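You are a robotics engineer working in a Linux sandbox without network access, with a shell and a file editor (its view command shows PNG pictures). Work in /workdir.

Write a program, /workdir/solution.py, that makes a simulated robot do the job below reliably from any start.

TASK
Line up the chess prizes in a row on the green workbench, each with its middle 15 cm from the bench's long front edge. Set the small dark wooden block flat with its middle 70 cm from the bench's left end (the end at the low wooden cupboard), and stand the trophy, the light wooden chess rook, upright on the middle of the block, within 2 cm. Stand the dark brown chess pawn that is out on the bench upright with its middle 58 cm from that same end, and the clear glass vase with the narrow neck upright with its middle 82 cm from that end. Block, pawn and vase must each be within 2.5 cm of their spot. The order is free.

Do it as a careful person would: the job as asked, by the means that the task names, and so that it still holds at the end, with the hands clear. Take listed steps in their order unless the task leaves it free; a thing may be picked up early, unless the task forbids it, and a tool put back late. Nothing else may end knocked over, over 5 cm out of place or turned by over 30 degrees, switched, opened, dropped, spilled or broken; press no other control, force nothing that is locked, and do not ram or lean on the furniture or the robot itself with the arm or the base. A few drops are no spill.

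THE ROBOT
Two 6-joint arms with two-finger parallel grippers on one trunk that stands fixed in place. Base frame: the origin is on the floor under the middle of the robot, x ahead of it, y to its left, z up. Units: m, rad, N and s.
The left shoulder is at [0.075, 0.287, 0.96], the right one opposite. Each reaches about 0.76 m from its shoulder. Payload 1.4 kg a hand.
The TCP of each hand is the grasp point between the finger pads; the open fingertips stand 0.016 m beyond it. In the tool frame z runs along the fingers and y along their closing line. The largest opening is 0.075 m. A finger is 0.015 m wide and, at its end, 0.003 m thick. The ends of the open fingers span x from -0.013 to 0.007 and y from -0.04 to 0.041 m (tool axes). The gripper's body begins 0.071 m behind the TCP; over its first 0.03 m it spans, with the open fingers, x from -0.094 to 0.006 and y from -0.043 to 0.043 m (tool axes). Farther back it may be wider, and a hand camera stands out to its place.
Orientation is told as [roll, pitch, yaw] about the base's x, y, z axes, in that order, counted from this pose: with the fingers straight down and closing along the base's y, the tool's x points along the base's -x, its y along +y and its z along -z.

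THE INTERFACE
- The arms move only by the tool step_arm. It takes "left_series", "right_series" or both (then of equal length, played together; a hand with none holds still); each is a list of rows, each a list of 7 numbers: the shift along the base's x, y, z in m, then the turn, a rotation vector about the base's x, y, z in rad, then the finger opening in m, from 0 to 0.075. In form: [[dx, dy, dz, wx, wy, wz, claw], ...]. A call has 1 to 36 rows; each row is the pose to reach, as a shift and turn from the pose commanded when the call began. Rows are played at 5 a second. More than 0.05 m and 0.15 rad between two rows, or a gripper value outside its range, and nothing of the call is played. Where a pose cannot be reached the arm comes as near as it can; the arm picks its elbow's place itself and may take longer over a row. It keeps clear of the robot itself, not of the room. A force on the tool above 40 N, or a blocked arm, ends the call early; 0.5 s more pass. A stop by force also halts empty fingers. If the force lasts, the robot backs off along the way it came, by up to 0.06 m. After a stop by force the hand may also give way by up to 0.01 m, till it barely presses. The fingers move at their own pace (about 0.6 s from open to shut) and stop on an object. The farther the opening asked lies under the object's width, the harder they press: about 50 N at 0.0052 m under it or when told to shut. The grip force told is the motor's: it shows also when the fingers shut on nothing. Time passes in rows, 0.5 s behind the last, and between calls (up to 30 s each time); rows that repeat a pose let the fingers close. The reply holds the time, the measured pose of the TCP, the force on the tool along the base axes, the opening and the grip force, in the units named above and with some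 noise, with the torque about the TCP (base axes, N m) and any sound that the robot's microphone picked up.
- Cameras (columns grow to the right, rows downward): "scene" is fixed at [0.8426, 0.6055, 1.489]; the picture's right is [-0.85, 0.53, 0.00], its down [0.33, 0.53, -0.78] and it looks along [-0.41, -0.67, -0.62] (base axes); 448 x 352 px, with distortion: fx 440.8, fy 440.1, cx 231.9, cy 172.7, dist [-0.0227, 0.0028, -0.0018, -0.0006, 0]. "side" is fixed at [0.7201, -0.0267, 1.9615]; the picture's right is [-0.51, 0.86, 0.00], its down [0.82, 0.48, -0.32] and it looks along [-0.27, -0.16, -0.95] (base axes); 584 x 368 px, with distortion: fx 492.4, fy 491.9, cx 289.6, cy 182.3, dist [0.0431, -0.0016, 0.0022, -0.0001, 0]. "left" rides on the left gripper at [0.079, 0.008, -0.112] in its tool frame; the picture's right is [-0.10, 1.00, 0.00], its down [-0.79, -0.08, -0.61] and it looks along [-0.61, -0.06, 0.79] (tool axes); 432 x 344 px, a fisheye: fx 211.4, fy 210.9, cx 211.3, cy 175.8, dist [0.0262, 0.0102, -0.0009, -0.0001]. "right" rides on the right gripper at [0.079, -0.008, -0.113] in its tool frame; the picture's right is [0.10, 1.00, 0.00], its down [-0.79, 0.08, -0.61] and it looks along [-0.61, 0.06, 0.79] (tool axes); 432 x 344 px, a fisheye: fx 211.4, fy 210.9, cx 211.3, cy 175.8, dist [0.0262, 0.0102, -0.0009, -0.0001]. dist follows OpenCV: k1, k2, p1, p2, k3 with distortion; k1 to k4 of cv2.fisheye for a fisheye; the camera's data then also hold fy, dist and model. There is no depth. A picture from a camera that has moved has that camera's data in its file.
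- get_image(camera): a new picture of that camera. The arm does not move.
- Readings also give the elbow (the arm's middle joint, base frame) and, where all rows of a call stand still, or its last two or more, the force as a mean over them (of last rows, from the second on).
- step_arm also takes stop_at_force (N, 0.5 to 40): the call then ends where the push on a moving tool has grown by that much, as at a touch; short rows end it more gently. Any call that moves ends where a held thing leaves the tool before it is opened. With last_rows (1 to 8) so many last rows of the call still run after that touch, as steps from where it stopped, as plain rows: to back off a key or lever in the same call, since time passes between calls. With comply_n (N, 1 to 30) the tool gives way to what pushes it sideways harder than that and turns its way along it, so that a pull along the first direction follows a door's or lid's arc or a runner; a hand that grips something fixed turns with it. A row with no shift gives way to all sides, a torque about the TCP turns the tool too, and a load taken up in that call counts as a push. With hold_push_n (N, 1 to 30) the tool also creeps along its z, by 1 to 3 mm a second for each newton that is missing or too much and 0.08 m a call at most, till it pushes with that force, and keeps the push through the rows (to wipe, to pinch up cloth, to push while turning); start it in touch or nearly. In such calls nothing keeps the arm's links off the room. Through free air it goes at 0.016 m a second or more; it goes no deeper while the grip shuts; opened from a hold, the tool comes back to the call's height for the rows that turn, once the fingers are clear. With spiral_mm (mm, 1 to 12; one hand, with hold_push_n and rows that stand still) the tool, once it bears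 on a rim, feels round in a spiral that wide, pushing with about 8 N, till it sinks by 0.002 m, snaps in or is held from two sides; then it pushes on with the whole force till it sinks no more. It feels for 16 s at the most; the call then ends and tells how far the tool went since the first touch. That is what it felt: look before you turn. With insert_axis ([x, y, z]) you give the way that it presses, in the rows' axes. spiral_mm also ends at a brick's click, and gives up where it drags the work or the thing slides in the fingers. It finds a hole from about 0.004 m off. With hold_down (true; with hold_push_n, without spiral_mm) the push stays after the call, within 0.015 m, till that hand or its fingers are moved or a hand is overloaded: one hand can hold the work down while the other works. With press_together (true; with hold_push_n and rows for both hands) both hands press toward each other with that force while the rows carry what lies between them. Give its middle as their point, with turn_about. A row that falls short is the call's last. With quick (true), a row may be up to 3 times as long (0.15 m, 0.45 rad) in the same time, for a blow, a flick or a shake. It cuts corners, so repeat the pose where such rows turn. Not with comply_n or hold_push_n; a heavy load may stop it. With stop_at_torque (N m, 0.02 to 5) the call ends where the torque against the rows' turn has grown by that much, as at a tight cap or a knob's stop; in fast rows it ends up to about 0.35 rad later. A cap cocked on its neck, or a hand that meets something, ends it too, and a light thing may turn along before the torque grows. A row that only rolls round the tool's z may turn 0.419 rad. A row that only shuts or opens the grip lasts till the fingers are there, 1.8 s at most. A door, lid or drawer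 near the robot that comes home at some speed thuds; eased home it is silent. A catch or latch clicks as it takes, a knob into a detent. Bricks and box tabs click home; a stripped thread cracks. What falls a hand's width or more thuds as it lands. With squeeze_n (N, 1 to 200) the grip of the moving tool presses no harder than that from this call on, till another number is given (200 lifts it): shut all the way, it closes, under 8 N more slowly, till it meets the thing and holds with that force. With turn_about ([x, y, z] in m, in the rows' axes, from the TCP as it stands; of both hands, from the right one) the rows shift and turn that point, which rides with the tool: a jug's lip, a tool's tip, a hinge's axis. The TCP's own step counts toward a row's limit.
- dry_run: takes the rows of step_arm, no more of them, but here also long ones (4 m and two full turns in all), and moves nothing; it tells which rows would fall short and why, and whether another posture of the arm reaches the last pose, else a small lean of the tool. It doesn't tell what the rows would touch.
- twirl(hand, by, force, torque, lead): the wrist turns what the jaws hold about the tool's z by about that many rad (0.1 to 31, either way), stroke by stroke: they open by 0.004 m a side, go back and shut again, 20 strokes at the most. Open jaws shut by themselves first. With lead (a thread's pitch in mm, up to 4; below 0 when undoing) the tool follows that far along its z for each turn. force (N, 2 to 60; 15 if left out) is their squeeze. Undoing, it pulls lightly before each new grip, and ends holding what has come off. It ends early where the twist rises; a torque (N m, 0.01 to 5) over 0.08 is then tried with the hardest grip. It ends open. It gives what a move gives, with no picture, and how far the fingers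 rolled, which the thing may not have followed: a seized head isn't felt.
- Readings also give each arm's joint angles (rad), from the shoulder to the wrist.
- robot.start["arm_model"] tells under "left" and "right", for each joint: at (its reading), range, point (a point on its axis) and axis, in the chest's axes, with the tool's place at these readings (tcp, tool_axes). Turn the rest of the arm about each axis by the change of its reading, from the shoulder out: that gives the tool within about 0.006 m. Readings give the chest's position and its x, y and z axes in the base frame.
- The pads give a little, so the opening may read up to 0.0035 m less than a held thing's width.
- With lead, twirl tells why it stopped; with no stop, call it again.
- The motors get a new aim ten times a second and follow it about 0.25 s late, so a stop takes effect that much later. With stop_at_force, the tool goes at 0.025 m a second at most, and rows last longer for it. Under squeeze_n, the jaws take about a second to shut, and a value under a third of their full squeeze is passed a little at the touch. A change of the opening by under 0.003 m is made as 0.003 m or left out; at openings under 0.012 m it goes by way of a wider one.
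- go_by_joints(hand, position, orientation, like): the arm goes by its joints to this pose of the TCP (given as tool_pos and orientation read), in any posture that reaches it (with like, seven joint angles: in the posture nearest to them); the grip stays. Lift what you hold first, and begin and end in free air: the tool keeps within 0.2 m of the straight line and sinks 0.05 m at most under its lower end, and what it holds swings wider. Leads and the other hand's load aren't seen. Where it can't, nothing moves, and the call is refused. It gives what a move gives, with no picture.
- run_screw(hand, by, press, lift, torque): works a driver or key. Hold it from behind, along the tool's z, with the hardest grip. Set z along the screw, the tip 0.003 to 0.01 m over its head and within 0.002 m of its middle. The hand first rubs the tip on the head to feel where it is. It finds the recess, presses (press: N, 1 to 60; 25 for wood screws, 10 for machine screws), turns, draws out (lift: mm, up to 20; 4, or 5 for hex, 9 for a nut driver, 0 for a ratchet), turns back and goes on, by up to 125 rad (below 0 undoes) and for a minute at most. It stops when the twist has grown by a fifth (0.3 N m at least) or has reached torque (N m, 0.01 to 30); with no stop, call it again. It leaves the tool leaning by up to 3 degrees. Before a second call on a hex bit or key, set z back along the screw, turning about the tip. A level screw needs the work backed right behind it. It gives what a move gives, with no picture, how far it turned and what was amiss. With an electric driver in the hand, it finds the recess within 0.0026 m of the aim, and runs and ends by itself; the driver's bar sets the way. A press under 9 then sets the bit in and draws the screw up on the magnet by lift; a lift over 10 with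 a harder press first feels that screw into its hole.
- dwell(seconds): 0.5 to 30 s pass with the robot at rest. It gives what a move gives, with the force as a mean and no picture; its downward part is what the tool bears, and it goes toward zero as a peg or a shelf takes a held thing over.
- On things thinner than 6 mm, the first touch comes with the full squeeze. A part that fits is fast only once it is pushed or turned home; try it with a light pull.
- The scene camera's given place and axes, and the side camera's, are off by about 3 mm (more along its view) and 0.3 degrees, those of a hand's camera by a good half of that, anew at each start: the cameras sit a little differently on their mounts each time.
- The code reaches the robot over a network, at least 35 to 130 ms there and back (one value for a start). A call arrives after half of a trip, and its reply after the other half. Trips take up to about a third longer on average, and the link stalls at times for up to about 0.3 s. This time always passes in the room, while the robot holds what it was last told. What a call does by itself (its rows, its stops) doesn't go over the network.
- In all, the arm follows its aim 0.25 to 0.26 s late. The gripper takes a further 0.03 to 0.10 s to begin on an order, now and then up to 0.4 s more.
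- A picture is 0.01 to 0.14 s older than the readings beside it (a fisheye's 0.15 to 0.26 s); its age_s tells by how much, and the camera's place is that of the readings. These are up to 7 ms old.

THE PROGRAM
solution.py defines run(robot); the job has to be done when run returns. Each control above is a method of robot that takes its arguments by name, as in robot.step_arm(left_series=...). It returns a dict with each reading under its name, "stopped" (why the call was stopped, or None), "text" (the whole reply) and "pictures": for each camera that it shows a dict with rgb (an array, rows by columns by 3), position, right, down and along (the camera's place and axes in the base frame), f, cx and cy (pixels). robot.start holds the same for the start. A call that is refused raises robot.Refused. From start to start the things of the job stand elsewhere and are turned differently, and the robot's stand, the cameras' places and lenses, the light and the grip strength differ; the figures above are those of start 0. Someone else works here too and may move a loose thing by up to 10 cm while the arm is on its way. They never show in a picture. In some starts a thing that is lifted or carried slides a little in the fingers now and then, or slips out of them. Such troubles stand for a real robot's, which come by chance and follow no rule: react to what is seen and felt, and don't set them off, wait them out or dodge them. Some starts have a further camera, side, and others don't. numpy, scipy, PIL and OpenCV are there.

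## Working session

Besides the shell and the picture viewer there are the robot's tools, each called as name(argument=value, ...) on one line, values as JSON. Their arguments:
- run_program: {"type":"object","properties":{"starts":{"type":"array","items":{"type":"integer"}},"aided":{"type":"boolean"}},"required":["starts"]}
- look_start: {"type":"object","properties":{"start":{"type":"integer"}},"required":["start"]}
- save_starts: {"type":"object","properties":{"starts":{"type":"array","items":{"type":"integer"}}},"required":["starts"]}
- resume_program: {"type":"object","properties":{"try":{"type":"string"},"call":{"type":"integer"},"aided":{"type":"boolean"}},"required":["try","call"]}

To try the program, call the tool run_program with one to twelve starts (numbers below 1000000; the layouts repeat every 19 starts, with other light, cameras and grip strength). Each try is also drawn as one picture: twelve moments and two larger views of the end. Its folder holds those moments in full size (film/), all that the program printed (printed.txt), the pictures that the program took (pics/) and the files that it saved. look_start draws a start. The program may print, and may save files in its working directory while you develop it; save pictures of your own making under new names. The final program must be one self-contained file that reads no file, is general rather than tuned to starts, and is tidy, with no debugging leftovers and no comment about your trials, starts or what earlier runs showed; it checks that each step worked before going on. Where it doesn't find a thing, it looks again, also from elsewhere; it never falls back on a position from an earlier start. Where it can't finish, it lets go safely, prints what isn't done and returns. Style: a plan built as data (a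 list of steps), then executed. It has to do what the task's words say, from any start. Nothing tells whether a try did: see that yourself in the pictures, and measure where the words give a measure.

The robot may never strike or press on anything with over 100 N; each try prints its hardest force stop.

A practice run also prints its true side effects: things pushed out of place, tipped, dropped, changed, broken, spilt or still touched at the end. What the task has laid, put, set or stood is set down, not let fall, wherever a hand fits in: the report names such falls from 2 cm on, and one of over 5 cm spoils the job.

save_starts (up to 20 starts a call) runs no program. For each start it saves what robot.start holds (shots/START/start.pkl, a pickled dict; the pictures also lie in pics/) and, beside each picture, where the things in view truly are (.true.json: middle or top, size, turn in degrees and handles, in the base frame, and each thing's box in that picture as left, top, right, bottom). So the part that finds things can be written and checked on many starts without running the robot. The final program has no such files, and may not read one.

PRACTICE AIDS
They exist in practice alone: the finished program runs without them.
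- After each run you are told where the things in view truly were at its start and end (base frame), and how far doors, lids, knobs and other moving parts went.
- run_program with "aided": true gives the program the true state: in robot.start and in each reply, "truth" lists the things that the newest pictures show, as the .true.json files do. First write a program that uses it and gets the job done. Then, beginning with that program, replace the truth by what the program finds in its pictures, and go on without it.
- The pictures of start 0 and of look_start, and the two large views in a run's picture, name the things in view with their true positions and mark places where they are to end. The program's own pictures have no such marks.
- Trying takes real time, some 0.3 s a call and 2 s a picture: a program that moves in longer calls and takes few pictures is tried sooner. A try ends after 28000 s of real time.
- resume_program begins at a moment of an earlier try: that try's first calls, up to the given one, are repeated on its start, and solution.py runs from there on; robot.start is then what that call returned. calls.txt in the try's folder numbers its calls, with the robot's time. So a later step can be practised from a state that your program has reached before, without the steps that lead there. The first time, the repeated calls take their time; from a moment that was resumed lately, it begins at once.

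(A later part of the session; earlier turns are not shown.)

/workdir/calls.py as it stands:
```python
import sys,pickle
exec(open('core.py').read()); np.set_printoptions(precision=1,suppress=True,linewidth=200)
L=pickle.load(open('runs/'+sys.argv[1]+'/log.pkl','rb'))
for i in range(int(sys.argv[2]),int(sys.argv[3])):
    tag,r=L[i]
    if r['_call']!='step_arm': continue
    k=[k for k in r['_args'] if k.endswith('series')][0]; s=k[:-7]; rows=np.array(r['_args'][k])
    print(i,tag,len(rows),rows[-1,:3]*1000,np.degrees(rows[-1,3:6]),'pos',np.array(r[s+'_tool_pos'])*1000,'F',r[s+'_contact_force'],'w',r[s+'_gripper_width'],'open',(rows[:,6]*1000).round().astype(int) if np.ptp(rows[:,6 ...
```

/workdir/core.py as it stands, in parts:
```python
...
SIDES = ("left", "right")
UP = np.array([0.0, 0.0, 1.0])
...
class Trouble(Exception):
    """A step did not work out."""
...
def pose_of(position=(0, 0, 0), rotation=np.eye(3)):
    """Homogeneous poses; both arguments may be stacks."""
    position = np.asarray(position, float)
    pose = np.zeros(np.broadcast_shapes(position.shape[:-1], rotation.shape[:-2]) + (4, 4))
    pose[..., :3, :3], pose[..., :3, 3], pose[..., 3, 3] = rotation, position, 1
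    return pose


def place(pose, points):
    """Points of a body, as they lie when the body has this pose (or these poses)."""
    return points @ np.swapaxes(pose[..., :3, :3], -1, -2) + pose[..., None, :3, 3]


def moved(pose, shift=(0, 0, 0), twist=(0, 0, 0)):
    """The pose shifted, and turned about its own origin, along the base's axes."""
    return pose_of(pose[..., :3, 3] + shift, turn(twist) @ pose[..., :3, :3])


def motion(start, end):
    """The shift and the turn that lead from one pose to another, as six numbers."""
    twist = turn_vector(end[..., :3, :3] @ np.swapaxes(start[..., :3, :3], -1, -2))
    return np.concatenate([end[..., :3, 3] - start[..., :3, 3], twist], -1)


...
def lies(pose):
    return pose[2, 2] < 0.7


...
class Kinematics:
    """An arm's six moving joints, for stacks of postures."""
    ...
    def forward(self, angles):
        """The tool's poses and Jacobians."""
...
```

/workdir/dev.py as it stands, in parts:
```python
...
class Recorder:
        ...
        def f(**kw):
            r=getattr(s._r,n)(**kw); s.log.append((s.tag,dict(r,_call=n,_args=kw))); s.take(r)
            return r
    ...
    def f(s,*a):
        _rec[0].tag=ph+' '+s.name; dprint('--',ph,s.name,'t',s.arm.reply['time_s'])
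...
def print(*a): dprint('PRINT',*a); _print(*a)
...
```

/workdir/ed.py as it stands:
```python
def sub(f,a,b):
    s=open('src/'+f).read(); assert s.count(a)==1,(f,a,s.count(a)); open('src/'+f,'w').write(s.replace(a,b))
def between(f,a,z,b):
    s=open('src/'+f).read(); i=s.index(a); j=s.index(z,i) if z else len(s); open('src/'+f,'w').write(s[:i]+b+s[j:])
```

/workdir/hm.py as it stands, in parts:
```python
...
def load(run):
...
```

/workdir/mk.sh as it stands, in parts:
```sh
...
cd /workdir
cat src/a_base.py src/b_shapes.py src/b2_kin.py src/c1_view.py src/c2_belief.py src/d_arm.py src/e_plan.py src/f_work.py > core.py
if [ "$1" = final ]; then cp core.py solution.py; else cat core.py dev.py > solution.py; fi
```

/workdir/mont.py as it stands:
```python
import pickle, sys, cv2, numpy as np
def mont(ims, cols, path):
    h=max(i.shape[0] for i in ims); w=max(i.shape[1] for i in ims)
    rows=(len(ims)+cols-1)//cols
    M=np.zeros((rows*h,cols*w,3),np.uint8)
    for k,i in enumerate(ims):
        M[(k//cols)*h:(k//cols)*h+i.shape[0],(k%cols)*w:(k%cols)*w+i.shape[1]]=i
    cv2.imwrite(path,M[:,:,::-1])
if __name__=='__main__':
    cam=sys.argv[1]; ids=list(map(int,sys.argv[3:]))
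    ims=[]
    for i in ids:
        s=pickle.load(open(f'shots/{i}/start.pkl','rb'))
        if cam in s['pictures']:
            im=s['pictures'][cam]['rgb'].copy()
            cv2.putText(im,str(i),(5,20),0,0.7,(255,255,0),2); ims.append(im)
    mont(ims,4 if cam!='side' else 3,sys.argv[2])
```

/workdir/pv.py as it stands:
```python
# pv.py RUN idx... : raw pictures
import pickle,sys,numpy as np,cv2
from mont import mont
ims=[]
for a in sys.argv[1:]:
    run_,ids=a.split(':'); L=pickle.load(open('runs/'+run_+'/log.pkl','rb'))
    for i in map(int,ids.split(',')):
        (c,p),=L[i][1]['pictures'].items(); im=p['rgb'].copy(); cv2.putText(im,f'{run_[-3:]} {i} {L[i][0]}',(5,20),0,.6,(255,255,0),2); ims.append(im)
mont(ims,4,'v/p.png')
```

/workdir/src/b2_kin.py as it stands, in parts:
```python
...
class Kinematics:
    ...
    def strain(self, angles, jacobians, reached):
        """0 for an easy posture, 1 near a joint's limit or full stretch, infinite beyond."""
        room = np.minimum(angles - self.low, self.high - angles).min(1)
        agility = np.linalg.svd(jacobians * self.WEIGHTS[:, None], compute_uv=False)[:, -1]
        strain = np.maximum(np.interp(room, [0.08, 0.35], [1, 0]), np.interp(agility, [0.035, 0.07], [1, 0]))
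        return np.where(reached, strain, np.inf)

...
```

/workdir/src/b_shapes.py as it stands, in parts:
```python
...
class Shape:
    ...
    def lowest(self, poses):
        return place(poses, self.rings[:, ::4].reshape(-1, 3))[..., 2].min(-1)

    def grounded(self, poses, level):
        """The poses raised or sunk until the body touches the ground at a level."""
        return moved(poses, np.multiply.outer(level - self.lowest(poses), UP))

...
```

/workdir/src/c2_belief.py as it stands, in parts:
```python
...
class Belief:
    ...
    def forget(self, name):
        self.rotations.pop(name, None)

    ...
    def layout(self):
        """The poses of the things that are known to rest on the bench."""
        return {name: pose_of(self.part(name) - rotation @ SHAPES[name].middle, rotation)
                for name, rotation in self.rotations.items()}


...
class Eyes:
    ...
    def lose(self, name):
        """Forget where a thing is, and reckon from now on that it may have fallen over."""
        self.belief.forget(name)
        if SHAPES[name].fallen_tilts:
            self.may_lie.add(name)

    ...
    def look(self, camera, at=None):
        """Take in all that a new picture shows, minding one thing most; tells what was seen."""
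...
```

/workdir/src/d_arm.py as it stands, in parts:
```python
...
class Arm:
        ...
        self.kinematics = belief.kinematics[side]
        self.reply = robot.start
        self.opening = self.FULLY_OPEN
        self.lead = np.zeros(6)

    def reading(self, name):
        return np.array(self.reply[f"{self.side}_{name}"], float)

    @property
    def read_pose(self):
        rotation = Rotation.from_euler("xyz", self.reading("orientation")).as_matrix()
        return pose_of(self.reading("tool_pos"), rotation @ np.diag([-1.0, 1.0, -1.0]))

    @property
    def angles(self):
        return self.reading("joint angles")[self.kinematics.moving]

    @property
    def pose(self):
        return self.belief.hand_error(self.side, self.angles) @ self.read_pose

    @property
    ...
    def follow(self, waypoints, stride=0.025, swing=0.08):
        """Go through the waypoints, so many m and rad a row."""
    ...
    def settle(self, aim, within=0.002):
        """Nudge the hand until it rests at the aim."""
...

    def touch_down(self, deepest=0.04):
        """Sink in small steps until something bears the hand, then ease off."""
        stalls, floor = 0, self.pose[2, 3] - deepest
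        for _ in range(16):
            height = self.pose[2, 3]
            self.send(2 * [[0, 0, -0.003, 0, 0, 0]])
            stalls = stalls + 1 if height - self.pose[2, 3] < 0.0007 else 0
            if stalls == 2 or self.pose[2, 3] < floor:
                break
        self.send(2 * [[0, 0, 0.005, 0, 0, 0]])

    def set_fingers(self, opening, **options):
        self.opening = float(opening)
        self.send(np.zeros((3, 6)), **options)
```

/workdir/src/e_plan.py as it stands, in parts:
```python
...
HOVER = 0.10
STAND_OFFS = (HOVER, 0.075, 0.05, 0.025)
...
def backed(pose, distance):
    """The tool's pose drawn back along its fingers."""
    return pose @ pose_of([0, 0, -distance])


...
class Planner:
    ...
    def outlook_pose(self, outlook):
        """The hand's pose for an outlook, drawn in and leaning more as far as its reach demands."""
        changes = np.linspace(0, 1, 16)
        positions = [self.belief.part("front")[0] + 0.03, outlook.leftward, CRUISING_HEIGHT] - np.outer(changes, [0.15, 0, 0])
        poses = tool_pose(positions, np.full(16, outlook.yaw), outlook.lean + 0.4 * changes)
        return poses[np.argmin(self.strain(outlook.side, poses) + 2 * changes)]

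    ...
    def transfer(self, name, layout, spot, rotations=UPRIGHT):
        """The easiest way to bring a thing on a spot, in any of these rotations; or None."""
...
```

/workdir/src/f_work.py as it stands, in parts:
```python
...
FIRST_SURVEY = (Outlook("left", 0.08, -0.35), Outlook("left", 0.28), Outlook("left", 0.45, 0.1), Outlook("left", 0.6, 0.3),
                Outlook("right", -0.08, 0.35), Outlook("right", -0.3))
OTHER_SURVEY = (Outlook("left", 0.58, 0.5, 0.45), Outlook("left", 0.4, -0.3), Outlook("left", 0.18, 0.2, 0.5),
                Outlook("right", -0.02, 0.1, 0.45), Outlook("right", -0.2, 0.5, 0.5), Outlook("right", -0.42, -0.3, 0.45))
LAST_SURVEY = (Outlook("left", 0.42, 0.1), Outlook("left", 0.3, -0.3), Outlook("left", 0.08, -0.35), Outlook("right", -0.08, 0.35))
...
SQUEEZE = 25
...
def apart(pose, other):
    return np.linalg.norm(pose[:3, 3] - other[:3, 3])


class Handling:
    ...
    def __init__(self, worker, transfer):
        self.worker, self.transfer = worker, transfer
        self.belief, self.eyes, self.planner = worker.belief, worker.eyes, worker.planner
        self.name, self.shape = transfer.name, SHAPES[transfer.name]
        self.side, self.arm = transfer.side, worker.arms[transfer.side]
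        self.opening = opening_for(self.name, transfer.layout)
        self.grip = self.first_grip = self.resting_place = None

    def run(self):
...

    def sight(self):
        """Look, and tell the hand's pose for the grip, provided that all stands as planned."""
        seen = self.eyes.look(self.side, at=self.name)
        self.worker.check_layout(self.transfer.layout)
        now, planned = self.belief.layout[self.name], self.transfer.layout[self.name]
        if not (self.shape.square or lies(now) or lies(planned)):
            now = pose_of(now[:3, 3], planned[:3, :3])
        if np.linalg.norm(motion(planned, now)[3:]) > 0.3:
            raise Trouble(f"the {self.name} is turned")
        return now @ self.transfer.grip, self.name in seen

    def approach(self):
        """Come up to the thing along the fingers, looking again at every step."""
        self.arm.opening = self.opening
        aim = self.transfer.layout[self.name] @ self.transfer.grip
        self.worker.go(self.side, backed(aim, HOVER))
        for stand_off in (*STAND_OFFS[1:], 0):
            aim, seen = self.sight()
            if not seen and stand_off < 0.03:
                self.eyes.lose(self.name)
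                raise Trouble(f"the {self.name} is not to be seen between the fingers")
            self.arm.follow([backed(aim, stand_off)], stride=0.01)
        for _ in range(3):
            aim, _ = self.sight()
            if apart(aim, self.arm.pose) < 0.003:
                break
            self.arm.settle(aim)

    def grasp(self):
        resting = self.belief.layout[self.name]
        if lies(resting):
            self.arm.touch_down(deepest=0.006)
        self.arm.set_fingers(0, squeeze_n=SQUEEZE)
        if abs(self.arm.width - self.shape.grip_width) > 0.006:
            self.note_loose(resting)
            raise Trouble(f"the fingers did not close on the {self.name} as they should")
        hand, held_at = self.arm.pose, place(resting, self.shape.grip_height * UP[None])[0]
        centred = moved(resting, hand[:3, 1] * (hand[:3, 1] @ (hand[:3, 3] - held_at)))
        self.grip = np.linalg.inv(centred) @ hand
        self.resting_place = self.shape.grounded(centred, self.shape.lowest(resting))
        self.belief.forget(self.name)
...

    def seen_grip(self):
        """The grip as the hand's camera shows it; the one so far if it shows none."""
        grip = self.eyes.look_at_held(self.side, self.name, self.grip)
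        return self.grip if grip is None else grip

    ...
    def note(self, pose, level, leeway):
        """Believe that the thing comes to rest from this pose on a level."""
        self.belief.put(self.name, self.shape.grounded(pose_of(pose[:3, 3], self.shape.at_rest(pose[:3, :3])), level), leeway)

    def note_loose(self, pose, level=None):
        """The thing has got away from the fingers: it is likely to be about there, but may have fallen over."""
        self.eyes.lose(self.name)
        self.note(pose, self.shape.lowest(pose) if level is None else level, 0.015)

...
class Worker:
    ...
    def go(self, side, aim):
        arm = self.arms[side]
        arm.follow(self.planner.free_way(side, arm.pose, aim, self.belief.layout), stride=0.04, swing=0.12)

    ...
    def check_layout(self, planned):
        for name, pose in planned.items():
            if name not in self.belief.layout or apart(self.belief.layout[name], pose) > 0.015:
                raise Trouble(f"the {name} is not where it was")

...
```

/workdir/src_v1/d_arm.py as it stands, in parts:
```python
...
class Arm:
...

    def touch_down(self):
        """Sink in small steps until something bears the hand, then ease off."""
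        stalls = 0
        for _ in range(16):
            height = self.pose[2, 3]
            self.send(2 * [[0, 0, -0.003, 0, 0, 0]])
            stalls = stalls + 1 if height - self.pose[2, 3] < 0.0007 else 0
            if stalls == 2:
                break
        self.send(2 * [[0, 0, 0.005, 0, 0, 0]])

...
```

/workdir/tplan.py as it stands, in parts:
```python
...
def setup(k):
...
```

```bash
cd /workdir; for k in 54 58 63 64 65 66; do echo == $k; grep -E '^(PLAN|PRINT|FAULT)' runs/017_start$k/dbg.txt | cut -c1-130| tail -n +2 | head -16; done; echo; sed -n '/FAULT drop rook/,/not to be seen/p' runs/017_start54/dbg.txt | sed 's/ | bench.*//; s/r\*:0\.[0-6][0-9] //g; s/array//g' | cut -c1-170 | head -70
```

```text
== 54
FAULT drop rook at 29
PRINT Looking and planning anew: the rook slipped out
PLAN rook l L40 y-60>-30 c11.6 | pawn l L20 y0>-15 c0.8 | vase r L30 y0>15 c1.4
PRINT Looking and planning anew: the rook is not to be seen between the fingers
PLAN pawn l L20 y0>-30 c0.8 | vase r L30 y0>15 c1.4
FAULT drop pawn at 7
PRINT Looking and planning anew: the pawn slipped out
PLAN pawn l L15>15 y72>-90 c3.8 | pawn l L-40>59 y-90>-15 c4.6
PRINT Looking and planning anew: the fingers did not close on the pawn as they should
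PLAN pawn l L-40>59 y-91>15 c4.4
PLAN pawn l L20 y1>-15 c0.9 | vase r L30 y0>15 c1.3
PLAN 
PRINT Not found: the rook
PRINT Not done: the rook is not in its place
== 58
FAULT drop rook at 33
PRINT Looking and planning anew: the rook slipped out
PLAN rook r L40 y72>45 c2.5 | pawn l L15 y-15>-15 c0.3 | vase r L30 y-0>30 c1.4
FAULT drop pawn at 9
PRINT Looking and planning anew: the pawn slipped out
PLAN pawn l L15 y-15>-15 c0.3 | vase r L30 y-0>30 c1.4
PRINT Done: block, rook, pawn and vase stand in their places.
== 63
FAULT drop rook at 30
PRINT Looking and planning anew: the rook slipped out
PLAN rook l L35 y-47>-30 c2.7 | pawn l L20 y-15>-15 c0.4 | vase r L30 y0>30 c1.3
FAULT drop pawn at 13
PRINT Looking and planning anew: the pawn slipped out
PLAN pawn l L20 y-15>-15 c0.4 | vase r L30 y0>30 c1.3
PRINT Done: block, rook, pawn and vase stand in their places.
== 64
FAULT drop rook at 33
PRINT Looking and planning anew: the rook slipped out
PLAN rook r L50>-43 y43>120 c4.1
PLAN rook r L50 y0>30 c4.8 | pawn l L40 y-0>-15 c1.9 | vase r L50 y0>15 c3.5
PRINT Looking and planning anew: the right hand does not get to its place
PLAN rook l L55 y-52>-30 c5.8 | pawn l L40 y-0>-15 c1.9 | vase r L50 y0>15 c3.5
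FAULT drop pawn at 11
PRINT Looking and planning anew: the pawn slipped out
PLAN pawn l L40 y-3>-15 c1.9 | vase r L50 y0>15 c3.5
PRINT Done: block, rook, pawn and vase stand in their places.
== 65
FAULT drop rook at 32
PRINT Looking and planning anew: the rook slipped out
PLAN rook r L30 y10>30 c3.8 | pawn l L15 y0>-30 c0.7 | vase r L25 y0>15 c1.1
FAULT drop pawn at 9
PRINT Looking and planning anew: the pawn slipped out
PLAN pawn l L-40>59 y93>-30 c4.4
PLAN pawn l L15 y-1>-30 c0.7 | vase r L25 y0>15 c1.1
PRINT Done: block, rook, pawn and vase stand in their places.
== 66
FAULT drop rook at 34
PRINT Looking and planning anew: the rook slipped out
PLAN rook r L45>-48 y49>150 c3.5
PLAN rook l L20 y-45>-45 c1.5 | pawn l L10 y0>-30 c0.5 | vase r L20 y-15>30 c1.1
FAULT drop pawn at 6
PRINT Looking and planning anew: the pawn slipped out
PLAN pawn l L45>-47 y-32>-105 c4.8
PRINT Looking and planning anew: the left arm stopped in row 4 (left hand): the force on the tool passed its limit at 40 N (the re
PLAN pawn l L45>-47 y-32>-105 c4.7
PLAN pawn l L10 y-0>-30 c0.6 | vase r L20 y-15>30 c1.0
PRINT Looking and planning anew: the pawn is not where it was
PLAN pawn l L10 y-15>-30 c0.5 | vase r L20 y-15>30 c1.0
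PRINT Done: block, rook, pawn and vase stand in their places.

FAULT drop rook at 29
89 held rH:- rH:- rH:- rH:- rH:- b:0.93 w 9.4 change None z 34 true dz -8 dxy [102. 174.] tilt 93
-- set_down rook t 101.4
-- withdraw rook t 101.4
94 look right r:0.46 b:0.95 | b[-3 -2  0]
96 look right r:0.49 b:0.88 | b[-3 -2  0]
PRINT Looking and planning anew: the rook slipped out
PLAN rook l L40 y-60>-30 c11.6 | pawn l L20 y0>-15 c0.8 | vase r L30 y0>15 c1.4
98 look scene v:0.88 r:- | v[-4 -2  0]
-- approach rook t 20.3
100 look left r:0.09 | 
102 look left r:- b:0.92 | b[-3 -2  0]
104 look left r:- b:0.89 | b[-3 -2  0]
-- withdraw rook t 150.3
107 look left b:1.00 | b[-3 -2  0]
109 look left b:1.00 | b[-3 -2  0]
PRINT Looking and planning anew: the rook is not to be seen between the fingers
```

```bash
cd /workdir; F='s/ | bench.*//; s/[rp]\*:0\.[0-6][0-9] //g; s/array//g'; grep -B12 -A1 'passed its limit' runs/017_start66/dbg.txt | sed "$F" | cut -c1-170; echo; grep -B14 -A1 'does not get' runs/017_start64/dbg.txt | sed "$F" | cut -c1-170; echo;  grep -B12 -A1 'did not close' runs/017_start54/dbg.txt | sed "$F" | cut -c1-170; grep -A30 'not close' runs/017_start54/dbg.txt | grep -A3 grasp | sed "$F"
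```

```text
211 look left p:0.96 r:0.85 r*:0.85 r*:0.79 b:0.87 | b[-1 -2 -1] p[-1 -3  0]L148(t99) r[ 0 -2 -1]
PRINT Looking and planning anew: the pawn slipped out
PLAN pawn l L45>-47 y-32>-105 c4.8
213 look scene p:0.95 r:0.72 r*:0.74 r*:0.84 r*:0.75 b:0.71 v:0.85 | b[-1 -2 -1] p[-1 -2  0]L148(t99) r[ 0 -2  0] v[-2  1  0]
-- approach pawn t 316.8
215 look left p:0.97 | p[-1 -1  0]L148(t99)
217 look left p:0.96 | p[-1 -1  0]L148(t99)
219 look left p:0.86 | p[-1 -1  0]L148(t99)
221 look left p:0.69 | p[-1 -1  0]L148(t99)
-- withdraw pawn t 329.2
225 look left p:0.74 p*:0.78 p*:0.76 p*:0.77 | p[-1 -1  0]L148(t99)
227 look left p:0.99 | p[-1 -1  0]L148(t99)
PRINT Looking and planning anew: the left arm stopped in row 4 (left hand): the force on the tool passed its limit at 40 N (the readings are from after the stop); the com
PLAN pawn l L45>-47 y-32>-105 c4.7

-- grasp rook t 204.6
150 held rH:0.76 rH:0.57 rH:0.76 b:0.51 w 23.0 change (([0., 1., 0.]), ([ 0., -0., -0.])) z 0 true dz 0 dxy [4. 1.] tilt 0
-- carry rook t 208.9
152 held rH:0.76 b:0.54 w 23.0 change (([-0.,  0., -0.]), ([ 0., -0.,  0.])) z 10 true dz 10 dxy [5. 2.] tilt 0
154 held rH:0.86 b:0.76 w 23.0 change (([ 0.,  0., -0.]), ([-0., -0., -0.])) z 12 true dz 13 dxy [6. 3.] tilt 2
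156 held rH:0.88 w 23.0 change (([ 0.,  0., -0.]), ([-0., -0., -0.])) z 13 true dz 14 dxy [6. 2.] tilt 2
158 held rH:0.81 b:0.56 w 23.0 change (([ 0.,  0., -0.]), ([-0., -0., -0.])) z 14 true dz 15 dxy [6. 1.] tilt 1
160 held rH:0.83 b:0.98 w 23.0 change (([ 0.,  0., -0.]), ([-0., -0., -0.])) z 8 true dz 9 dxy [7. 2.] tilt 2
163 held rH:0.82 b:0.92 w 23.0 change (([-0.,  0., -0.]), ([-0., -0., -0.])) z 12 true dz 13 dxy [7. 3.] tilt 2
165 held rH:0.71 rH:0.62 rH:0.68 b:1.00 w 23.0 change (([ 0.,  0., -0.]), ([ 0., -0.,  0.])) z 38 true dz 45 dxy [ 6. -1.] tilt 3
-- set_down rook t 230.9
-- withdraw rook t 241.9
184 look right r:0.73 | r[9 3 0]
186 look right b:1.00 r:0.78 r*:0.79 r*:0.74 r*:0.75 r*:0.72 | b[4 3 0] r[7 2 0]
PRINT Looking and planning anew: the right hand does not get to its place
PLAN rook l L55 y-52>-30 c5.8 | pawn l L40 y-0>-15 c1.9 | vase r L50 y0>15 c3.5

257 look scene v:0.89 b:0.64 | b[-3 -2  0] v[-3 -2  0]
-- approach pawn t 382.6
259 look left p:0.94 | p[-1  2  0]L-91(t99)
261 look left p:0.97 | p[-1  2  0]L-90(t99)
263 look left p:0.97 | p[-1  2  0]L-91(t99)
265 look left p:0.96 | p[-1  1  0]L-91(t99)
267 look left p:0.94 | p[-1  1  0]L-90(t99)
270 look left p:0.96 | p[-1  1  0]L-91(t99)
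-- grasp pawn t 401.2
-- withdraw pawn t 407.8
277 look left p:1.00 | p[-1  0  0]L-91(t98)
279 look left p:0.99 | p[-1  0  0]L-91(t98)
PRINT Looking and planning anew: the fingers did not close on the pawn as they should
281 look scene v:0.85 b:0.67 | b[-3 -2  0] v[-3 -2  0]
-- grasp pawn t 510.4
327 held pH:0.96 w 13.9 change (([ 1.,  0., -0.]), ([-0.,  0., -0.])) z 14 true dz -7 dxy [-2. -1.] tilt 98
-- carry pawn t 517.4
329 held pH:0.95 w 13.9 change (([ 0., -0.,  0.]), ([-0.,  0., -0.])) z 25 true dz 5 dxy [ 0. -3.] tilt 97
```

```bash
cd /workdir; python calls.py 017_start66 214 227; echo; python calls.py 017_start64 161 184;  echo; python calls.py 017_start54 268 277;  python calls.py 017_start54 318 328; python pv.py 017_start66:219,221,225 017_start54:270
```

```text
214 approach pawn 13 [   5.5  -78.4 -134.2] [  0.  -26.7 -57.2] pos [269.3 351.3 901.1] F [-0.1, -1.2, 1.4] w 0.039 open  None
216 approach pawn 4 [ 16.5  -7.1 -26.1] [ 0.5 -0.2  0.3] pos [287.9 343.5 876.7] F [-0.4, 1.5, 1.2] w 0.039 open  None
218 approach pawn 4 [ 14.6 -10.1 -19.1] [-0.   0.2  0. ] pos [302.3 332.9 857.2] F [-1.2, 0.5, 2.0] w 0.039 open  None
220 approach pawn 4 [ 15.4  -9.2 -17.8] [-0.2  0.  -0.1] pos [316.6 324.1 838.2] F [-0.6, 0.7, 1.7] w 0.039 open  None
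222 approach pawn 4 [ 16.6  -9.2 -16.7] [-0.1 -0.1  0.1] pos [327.5 315.2 820.3] F [0.4, 0.6, 1.0] w 0.039 open  stopped in row 4 (left hand): the force on the tool passed its limit at 40 N (the readings are from after the stop); the commanded pose is now the measured one
223 withdraw pawn 3 [0. 0. 0.] [0. 0. 0.] pos [327.5 315.2 820.3] F [-0.4, 0.0, 0.4] w 0.039 open  None
224 withdraw pawn 4 [-15.2  13.4  25.6] [ 0.5 -0.8 -0.1] pos [309.7 327.9 841.8] F [0.5, -1.2, -1.9] w 0.039 open  None
226 withdraw pawn 7 [-42.5  28.4  49.5] [ 0.5  0.2 -0.2] pos [268.6 356.1 890.6] F [1.6, -0.9, -2.3] w 0.039 open  None

161 carry rook 5 [ 1.1 34.7 -4.2] [0.  0.7 4.3] pos [599.7 -72.4 833.2] F [7.5, 4.7, -1.6] w 0.023 open  None
162 carry rook 4 [ 1.3  2.1 14.7] [ 1.2 -1.3  0.2] pos [600.8 -69.8 847.6] F [-7.7, -6.2, 0.0] w 0.023 open  None
164 carry rook 3 [ 0.3 -2.8 16. ] [-0.1  0.6 -0.4] pos [602.2 -71.1 870.7] F [-1.7, -0.6, 0.8] w 0.023 open  None
166 carry rook 5 [-3.5 31.  -6.8] [-0.5  0.7  4.1] pos [606.5 -62.6 880.6] F [-4.2, -2.0, 2.1] w 0.023 open  None
167 carry rook 6 [ -6.9  21.8 -16.3] [-1.6  2.1  2.6] pos [597.5 -55.1 856.7] F [0.2, 0.2, -0.8] w 0.0227 open  None
168 carry rook 4 [ 4.8 16.1 16.4] [ 0.7 -1.1  1.3] pos [593.9 -53.4 850.1] F [3.3, 1.7, -4.6] w 0.0227 open  None
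169 carry rook 5 [ 6.5 13.1 14.8] [ 0.8 -1.2  0.8] pos [594.2 -51.1 850.9] F [3.5, 2.5, -2.1] w 0.0227 open  None
170 carry rook 5 [ 5.4 10.3 11.7] [ 0.4 -0.4  0.3] pos [590.9 -52.2 847. ] F [0.3, -0.8, 0.9] w 0.0227 open  None
171 carry rook 5 [ 9.7 12.  18. ] [ 1.4 -2.   0.1] pos [593.6 -48.8 847.1] F [4.9, 2.8, -3.6] w 0.0227 open  None
172 set_down rook 5 [  6.6 -27.3   0.5] [ 0.6 -1.5 -4.2] pos [596.8 -71.5 846.1] F [-8.7, -5.9, -1.8] w 0.0227 open  None
173 set_down rook 2 [ 0.7 -1.3 -5.2] [-0.6  0.5 -0. ] pos [601.3 -72.1 850.6] F [-2.1, -1.3, -0.1] w 0.0227 open  None
174 set_down rook 2 [-1.8  3.1  1. ] [0.4 0.1 0.4] pos [600.  -71.2 849.9] F [-2.2, -1.9, -0.7] w 0.0227 open  None
175 set_down rook 2 [-1.2 -1.  -2.3] [-0.2  0.1 -0. ] pos [597.9 -73.1 841.8] F [1.9, 0.8, -0.5] w 0.0227 open  None
176 set_down rook 2 [-0.5  0.3 -2.6] [-0.3  0.5 -0.1] pos [598.1 -72.7 843.5] F [-1.8, -2.6, 0.5] w 0.0227 open  None
177 set_down rook 3 [ -0.1   0.6 -11. ] [0.1 0.1 0.1] pos [598.9 -71.6 836.5] F [-3.8, -2.6, -0.3] w 0.0227 open  None
178 set_down rook 2 [ 0.  0. -3.] [0. 0. 0.] pos [600.  -71.1 835.6] F [-2.5, -1.8, 0.4] w 0.0227 open  None
179 set_down rook 2 [ 0.  0. -3.] [0. 0. 0.] pos [599.7 -70.6 835. ] F [-2.5, -0.9, 2.4] w 0.0227 open  None
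180 set_down rook 2 [ 0.  0. -3.] [0. 0. 0.] pos [599.8 -70.9 834.9] F [-1.0, -0.3, 3.0] w 0.0227 open  None
181 set_down rook 2 [0. 0. 5.] [0. 0. 0.] pos [600.2 -71.3 834.8] F [4.6, 4.3, 2.7] w 0.0227 open  None
182 withdraw rook 3 [0. 0. 0.] [0. 0. 0.] pos [599.4 -72.  832.2] F [0.6, -0.7, 1.2] w 0.0634 open  None
183 withdraw rook 4 [-19.8  11.8  22.1] [-0.6  0.  -0.2] pos [577.5 -62.3 838.1] F [2.7, 1.9, -2.0] w 0.0634 open  None

268 approach pawn 2 [ 3.9 -3.8  9.4] [-0.5 -1.4  0.3] pos [443.9 337.  827.2] F [1.8, 0.1, -1.5] w 0.0394 open  None
269 approach pawn 2 [ 2.8 -1.6  1.4] [-0.4 -1.1  0.3] pos [445.9 335.4 828.4] F [0.0, 0.2, -2.1] w 0.0394 open  None
271 grasp pawn 2 [ 0.  0. -3.] [0. 0. 0.] pos [447.  335.  827.8] F [-0.3, 0.0, -0.8] w 0.0394 open  None
272 grasp pawn 2 [ 0.  0. -3.] [0. 0. 0.] pos [448.1 334.7 827.5] F [-0.4, 1.2, 1.1] w 0.0394 open  None
273 grasp pawn 2 [0. 0. 5.] [0. 0. 0.] pos [447.6 334.8 827.8] F [-0.6, 0.5, -1.3] w 0.0394 open  None
274 grasp pawn 3 [0. 0. 0.] [0. 0. 0.] pos [448.7 334.7 830.8] F [0.8, 0.8, -0.3] w 0.0 open  None
275 withdraw pawn 3 [0. 0. 0.] [0. 0. 0.] pos [450.3 333.8 831.6] F [0.6, 0.7, 0.1] w 0.039 open  None
276 withdraw pawn 4 [ -1.4 -19.2  23.7] [ 0.1  0.2 -0. ] pos [445.9 317.5 849.9] F [0.3, 1.1, -3.9] w 0.039 open  None
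318 approach pawn 4 [ -0.9  17.5 -27.8] [0.2 1.  0.2] pos [447.  319.7 849.9] F [-2.2, -0.5, 1.4] w 0.04 open  None
320 approach pawn 4 [  0.3  15.8 -20.5] [0.1 0.2 0.3] pos [449.2 335.  828.4] F [-0.5, 0.6, 1.3] w 0.04 open  None
322 grasp pawn 2 [ 0.  0. -3.] [0. 0. 0.] pos [449.3 335.6 825.1] F [1.1, -0.8, 1.7] w 0.04 open  None
323 grasp pawn 2 [ 0.  0. -3.] [0. 0. 0.] pos [448.8 335.6 822.5] F [-0.7, -0.9, 1.3] w 0.04 open  None
324 grasp pawn 2 [ 0.  0. -3.] [0. 0. 0.] pos [449.3 336.  819.8] F [0.3, -0.8, 1.6] w 0.04 open  None
325 grasp pawn 2 [0. 0. 5.] [0. 0. 0.] pos [448.2 336.8 820. ] F [1.7, -0.9, -0.1] w 0.04 open  None
326 grasp pawn 3 [0. 0. 0.] [0. 0. 0.] pos [446.6 337.8 821.7] F [-2.1, 0.3, 1.0] w 0.0139 open  None
```

View /workdir/v/p.png

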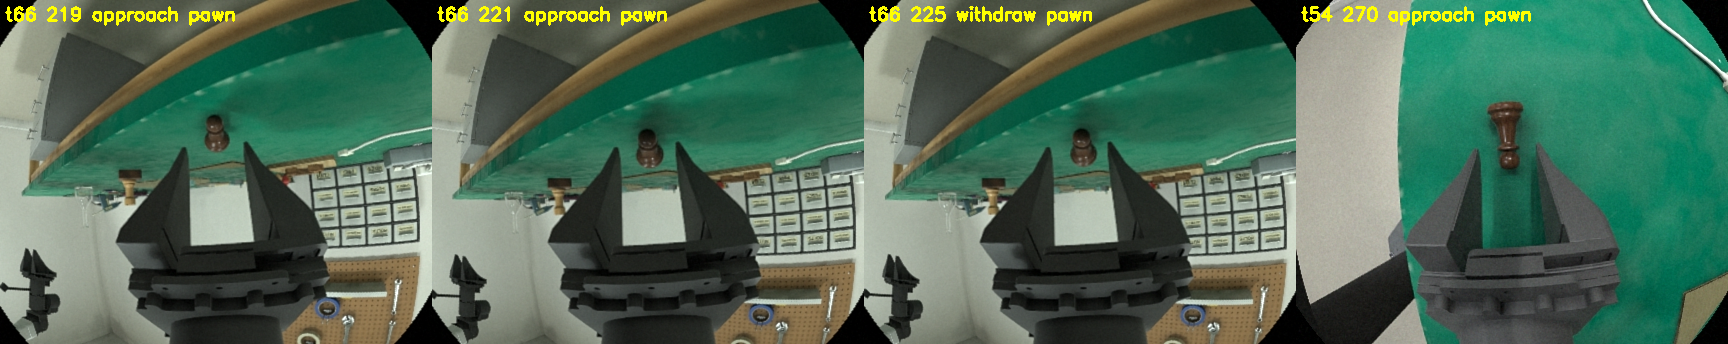

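```bash
cd /workdir; python - <<'E'
import pickle,glob,re,collections
L=pickle.load(open('runs/017_start64/log.pkl','rb'))
for i in range(157,174):
    r=L[i][1]
    if r['_call']=='step_arm': print(i,r['right_joint angles'],[l[:200] for l in r['text'].split('\n') if re.match('(left|right) hand',l)])
C=collections.Counter()
for d in sorted(glob.glob('runs/01[0-7]_start*/log.pkl')):
    for i,(tag,r) in enumerate(pickle.load(open(d,'rb'))[1:],1):
        if r['_call']=='step_arm':
            for l in r['text'].split('\n'):
                if re.match('(left|right) hand',l) and not (d[5:8] in('015','016') and 'pawn' in tag): print(d[5:-8],i,tag,l[:200])
E
```

```text
157 [0.456, 1.058, 0.0, 0.857, 0.899, 2.363, 1.087] []
159 [0.508, 1.147, 0.0, 0.71, 0.946, 2.368, 1.072] []
161 [0.557, 1.332, 0.0, 0.387, 1.087, 2.363, 1.04] []
162 [0.559, 1.241, 0.0, 0.515, 1.011, 2.358, 1.035] []
164 [0.553, 1.309, 0.0, 0.288, 1.166, 2.354, 1.033] []
166 [0.562, 1.297, 0.0, 0.283, 1.138, 2.346, 1.021] ["right hand out of reach, approached as far as the arm can: row 2 (row 2: the arm can't take that pose from this posture; short by 0.008 m and 0.017 rad)"]
167 [0.579, 1.344, 0.0, 0.272, 1.148, 2.347, 1.016] ["right hand out of reach, approached as far as the arm can: row 3 (row 3: the arm can't take that pose from this posture; short by 0.008 m and 0.017 rad)"]
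168 [0.586, 1.349, 0.0, 0.283, 1.148, 2.346, 1.011] ["right hand out of reach, approached as far as the arm can: row 2 (row 2: the arm can't take that pose from this posture; short by 0.008 m and 0.0 rad)"]
169 [0.588, 1.297, 0.0, 0.387, 1.082, 2.346, 1.004] ["right hand out of reach, approached as far as the arm can: row 2 (row 2: the arm can't take that pose from this posture; short by 0.014 m and 0.035 rad)"]
170 [0.592, 1.33, 0.0, 0.332, 1.127, 2.347, 1.004] ["right hand out of reach, approached as far as the arm can: row 2 (row 2: the arm can't take that pose from this posture; short by 0.013 m and 0.017 rad)"]
171 [0.592, 1.328, 0.0, 0.337, 1.107, 2.344, 1.0] ["right hand out of reach, approached as far as the arm can: row 2 (row 2: the arm can't take that pose from this posture; short by 0.009 m and 0.017 rad)"]
172 [0.557, 1.206, 0.0, 0.588, 0.979, 2.351, 1.037] []
173 [0.553, 1.225, 0.0, 0.536, 1.0, 2.356, 1.035] []
017_start64 166 carry rook right hand out of reach, approached as far as the arm can: row 2 (row 2: the arm can't take that pose from this posture; short by 0.008 m and 0.017 rad)
017_start64 167 carry rook right hand out of reach, approached as far as the arm can: row 3 (row 3: the arm can't take that pose from this posture; short by 0.008 m and 0.017 rad)
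017_start64 168 carry rook right hand out of reach, approached as far as the arm can: row 2 (row 2: the arm can't take that pose from this posture; short by 0.008 m and 0.0 rad)
017_start64 169 carry rook right hand out of reach, approached as far as the arm can: row 2 (row 2: the arm can't take that pose from this posture; short by 0.014 m and 0.035 rad)
017_start64 170 carry rook right hand out of reach, approached as far as the arm can: row 2 (row 2: the arm can't take that pose from this posture; short by 0.013 m and 0.017 rad)
017_start64 171 carry rook right hand out of reach, approached as far as the arm can: row 2 (row 2: the arm can't take that pose from this posture; short by 0.009 m and 0.017 rad)
```

```bash
cd /workdir; cat > elb.py <<'E'
import pickle,glob,re,sys
exec(open('core.py').read())
for d in sorted(glob.glob('runs/%s_start*/log.pkl'%sys.argv[1])):
    L=pickle.load(open(d,'rb')); K={s:Kinematics(L[0][1],s) for s in SIDES}; m={}
    for tag,r in L[1:]:
        if r['_call']=='step_arm':
            s=[k for k in r['_args'] if k.endswith('series')][0][:-7]; q=np.array(r[s+'_joint angles'])[K[s].moving]
            ag=np.linalg.svd(K[s].forward(q)[1]*K[s].WEIGHTS[:,None],compute_uv=False)[-1]
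            k=tag.split()[-1]; m[k]=min(m.get(k,(9,)),(q[2],ag,tag.split()[0]))
    o=' '.join('%s:%.2f/%.3f(%s)'%(k,*v) for k,v in m.items() if v[0]<.62)
    if o: print(d[5:-8],'layout',int(d.split('start')[1][:-8])%19,o)
E
python elb.py '01[0-7]'
```

```text
015_start54 layout 16 pawn:0.57/0.025(carry)
015_start56 layout 18 pawn:0.50/0.020(carry)
016_start54 layout 16 pawn:0.53/0.022(carry)
016_start61 layout 4 pawn:0.30/0.004(carry)
016_start62 layout 5 pawn:0.45/0.016(carry)
017_start64 layout 7 rook:0.27/0.002(carry)
```

```bash
cd /workdir; export OMP_NUM_THREADS=1; python - <<'E'
from ed import *
between('f_work.py','    def sight(self)','    def seen_grip','''    def sight(self):
        """Look where the thing rests, provided that all is as planned; tells whether it was seen."""
        seen = self.eyes.look(self.side, at=self.name)
        self.worker.check_layout(self.transfer.layout)
        now, planned = self.belief.layout[self.name], self.transfer.layout[self.name]
        if not (self.shape.square or lies(now) or lies(planned)):
            now = pose_of(now[:3, 3], planned[:3, :3])
        if np.linalg.norm(motion(planned, now)[3:]) > 0.3:
            raise Trouble(f"the {self.name} is turned")
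        self.resting_place = now
        return self.name in seen

    def approach(self):
        """Come up to the thing along the fingers, looking again at every step."""
        self.arm.opening = self.opening
        self.worker.go(self.side, backed(self.aim, HOVER))
        for stand_off in (*STAND_OFFS[1:], 0):
            if not self.sight() and stand_off < 0.03:
                self.eyes.lose(self.name)
                raise Trouble(f"the {self.name} is not to be seen between the fingers")
            self.arm.follow([backed(self.aim, stand_off)], stride=0.01 if stand_off else 0.004)
        for _ in range(3):
            self.sight()
            if apart(self.aim, self.arm.pose) < 0.003:
                break
            self.arm.settle(self.aim)

    def grasp(self):
        """Close the fingers; a fallen thing is so low that they first come right down beside it."""
        rest, level = self.resting_place, self.shape.lowest(self.resting_place)
        if lies(rest):
            self.arm.follow([moved(self.aim, -0.005 * UP)], stride=0.0015)
        self.arm.set_fingers(0, squeeze_n=SQUEEZE)
        if abs(self.arm.width - self.shape.grip_width) > 0.006:
            self.note_loose(rest, level)
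            raise Trouble(f"the fingers did not close on the {self.name} as they should")
        hand, held_at = self.arm.pose, place(rest, self.shape.grip_height * UP[None])[0]
        centred = moved(rest, hand[:3, 1] * (hand[:3, 1] @ (hand[:3, 3] - held_at)))
        self.grip = np.linalg.inv(centred) @ hand
        self.resting_place = self.shape.grounded(centred, level)
        self.belief.forget(self.name)
        self.grip = self.first_grip = self.seen_grip()

''')
sub('f_work.py','''        self.grip = self.first_grip = self.resting_place = None
''','''        self.resting_place = transfer.layout[transfer.name]
        self.grip = self.first_grip = None
''')
sub('f_work.py','''    @property
    def held_pose''','''    @property
    def aim(self):
        return self.resting_place @ self.transfer.grip

    @property
    def held_pose''')
sub('f_work.py','def note_loose(self, pose, level=None):','def note_loose(self, pose, level):')
sub('f_work.py','self.note(pose, self.shape.lowest(pose) if level is None else level, 0.015)','self.note(pose, level, 0.015)')
sub('d_arm.py','def touch_down(self, deepest=0.04):','def touch_down(self):')
sub('d_arm.py','stalls, floor = 0, self.pose[2, 3] - deepest','stalls = 0')
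sub('d_arm.py','if stalls == 2 or self.pose[2, 3] < floor:','if stalls == 2:')
sub('b2_kin.py','''"""0 for an easy posture, 1 near a joint's limit or full stretch, infinite beyond."""''','''"""0 for an easy posture, 1 and more near a joint's limit or full stretch, infinite beyond."""''')
sub('b2_kin.py','''np.maximum(np.interp(room, [0.08, 0.35], [1, 0]), np.interp(agility, [0.035, 0.07], [1, 0]))''','''np.maximum(np.interp(room, [0, 0.08, 0.35], [4, 1, 0]),
                            np.interp(agility, [0.01, 0.035, 0.07], [10, 1, 0]))''')
E
./mk.sh; python tplan.py 0 $(seq 0 9) > v/pa.txt 2>&1 & python tplan.py 0 $(seq 10 18) > v/pb.txt 2>&1; wait; cat v/pa.txt v/pb.txt; python - <<'E'
from tplan import *
import importlib.util
for k in range(19):
    W=setup(k); P=W.planner
    o=[P.outlook_pose(x) for x in FIRST_SURVEY+OTHER_SURVEY+LAST_SURVEY]
    print(k,' '.join('%.1f'%P.strain(x.side,p[None])[0] for x,p in zip(FIRST_SURVEY+OTHER_SURVEY+LAST_SURVEY,o))) if k in(0,7,9) else 0
E
```

```text
0 4s  block r L40 c2.6 h12 | rook r L35 c2.4 h32 | pawn l L20 c0.4 h12 | vase r L30 c1.2 h12
1 5s  block r L40 c3.1 h12 | rook l L30 c2.2 h32 | pawn l L15 c0.3 h12 | vase r L30 c1.5 h12
2 5s  block r L25 c2.5 h12 | rook l L20 c1.7 h32 | pawn l L10 c0.3 h12 | vase r L25 c0.9 h12
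3 4s  block r L35 c2.1 h12 | rook l L35 c2.4 h32 | pawn l L20 c0.4 h12 | vase r L35 c1.4 h12
4 3s  block r L40 c5.3 h12 | rook l L40 c2.6 h32 | pawn l L25 c1.0 h12 | vase r L40 c2.1 h12
5 50s  rook l L30 c1.3 h12 | pawn l L25 c1.2 h12 | vase r L40 c1.5 h12 | block r L40 c5.3 h12 | rook l L40 c2.6 h32
6 4s  block r L40 c2.7 h12 | rook l L30 c2.2 h32 | pawn l L15 c0.3 h12 | vase r L30 c1.4 h12
7 2s  block r L50 c5.3 h12 | rook r L50 c4.1 h32 | pawn l L40 c1.9 h12 | vase r L50 c3.4 h12
8 4s  block r L30 c2.0 h12 | rook r L35 c2.2 h32 | pawn l L20 c0.8 h12 | vase r L30 c1.3 h12
9 6s  block r L25 c2.3 h12 | rook r L25 c1.8 h32 | pawn l L15 c0.5 h12 | vase r L20 c1.0 h12
10 4s  block r L30 c3.1 h12 | rook r L35 c2.2 h32 | pawn l L20 c0.8 h12 | vase r L35 c1.4 h12
11 3s  block r L25 c1.4 h12 | rook r L30 c2.0 h32 | pawn l L25 c1.0 h12 | vase r L25 c0.9 h12
12 55s  rook r L20 c0.7 h12 | block r L25 c1.4 h12 | rook r L30 c2.0 h32 | pawn l L25 c1.1 h12 | vase r L25 c0.6 h12
13 4s  block r L35 c2.8 h12 | rook l L35 c2.1 h32 | pawn l L20 c0.8 h12 | vase r L40 c1.4 h12
14 5s  block r L30 c3.0 h12 | rook r L35 c2.3 h32 | pawn l L20 c0.4 h12 | vase r L25 c1.4 h12
15 5s  block r L15 c2.3 h12 | rook r L20 c1.6 h32 | pawn l L15 c0.3 h12 | vase r L20 c1.0 h12
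16 2s  block r L30 c2.0 h12 | rook r L35 c2.3 h32 | pawn l L20 c0.8 h12 | vase r L35 c1.4 h12
17 4s  block r L30 c4.7 h12 | rook r L35 c2.0 h32 | pawn l L20 c0.7 h12 | vase r L25 c1.3 h12
18 4s  block r L30 c1.5 h12 | rook l L35 c2.3 h32 | pawn l L20 c0.8 h12 | vase r L30 c1.3 h12
0 0.1 0.0 0.0 0.1 0.1 0.0 0.1 0.3 0.0 0.2 0.0 0.0 0.1 0.1 0.1 0.1
7 0.0 0.0 0.0 0.1 0.0 0.0 0.1 0.0 0.0 0.1 0.0 0.0 0.1 0.1 0.0 0.0
9 0.0 0.0 0.1 0.1 0.0 0.0 0.0 0.2 0.0 0.0 0.0 0.0 0.1 0.1 0.0 0.0
```

```bash
cd /workdir && ls && cat mk.sh && wc -l src/*.py && ls runs | tail -20
```

```text
__pycache__
aid.py
aidrun.py
calls.py
col.py
core.py
core_v1.py
crops.py
data.py
dev.py
ed.py
elb.py
fault_drop.py
fault_topple.py
fr.py
geo.py
gmask_left.npy
gmask_right.npy
hm.py
hm2.py
hm3.py
hm4.py
idf0.pkl
idf1.pkl
idg0.pkl
idg1.pkl
idn.py
idn0.pkl
idn1.pkl
idn2.py
idn3.py
idn4.py
idn5.py
idn6.py
idn7.py
kin.py
lie.py
ly0.py
ly1.py
ly2.py
ly3.py
lyA.pkl
lyB.pkl
map.npy
mk.sh
mkmap.py
mont.py
ov.py
ovl.py
pics
probe_head.py
prof.py
pv.py
rec.py
replay.py
res.py
runs
safe_v1.py
shots
show.py
solution.py
src
src_v1
start0
stub.py
summ.py
sw.py
t2.py
t3.py
t54.py
tfall.py
tp2.py
tplan.py
tplan_v1.py
truepose.py
v
vz.py
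#!/bin/bash
cd /workdir
cat src/a_base.py src/b_shapes.py src/b2_kin.py src/c1_view.py src/c2_belief.py src/d_arm.py src/e_plan.py src/f_work.py > core.py
if [ "$1" = final ]; then cp core.py solution.py; else cat core.py dev.py > solution.py; fi
  127 src/a_base.py
   65 src/b2_kin.py
  154 src/b_shapes.py
  238 src/c1_view.py
  305 src/c2_belief.py
   87 src/d_arm.py
  293 src/e_plan.py
  261 src/f_work.py
 1530 total
014_start102
014_start103
014_start104
014_start105
015_start54
015_start56
015_start57
015_start58
016_start54
016_start55
016_start59
016_start60
016_start61
016_start62
017_start54
017_start58
017_start63
017_start64
017_start65
017_start66
```

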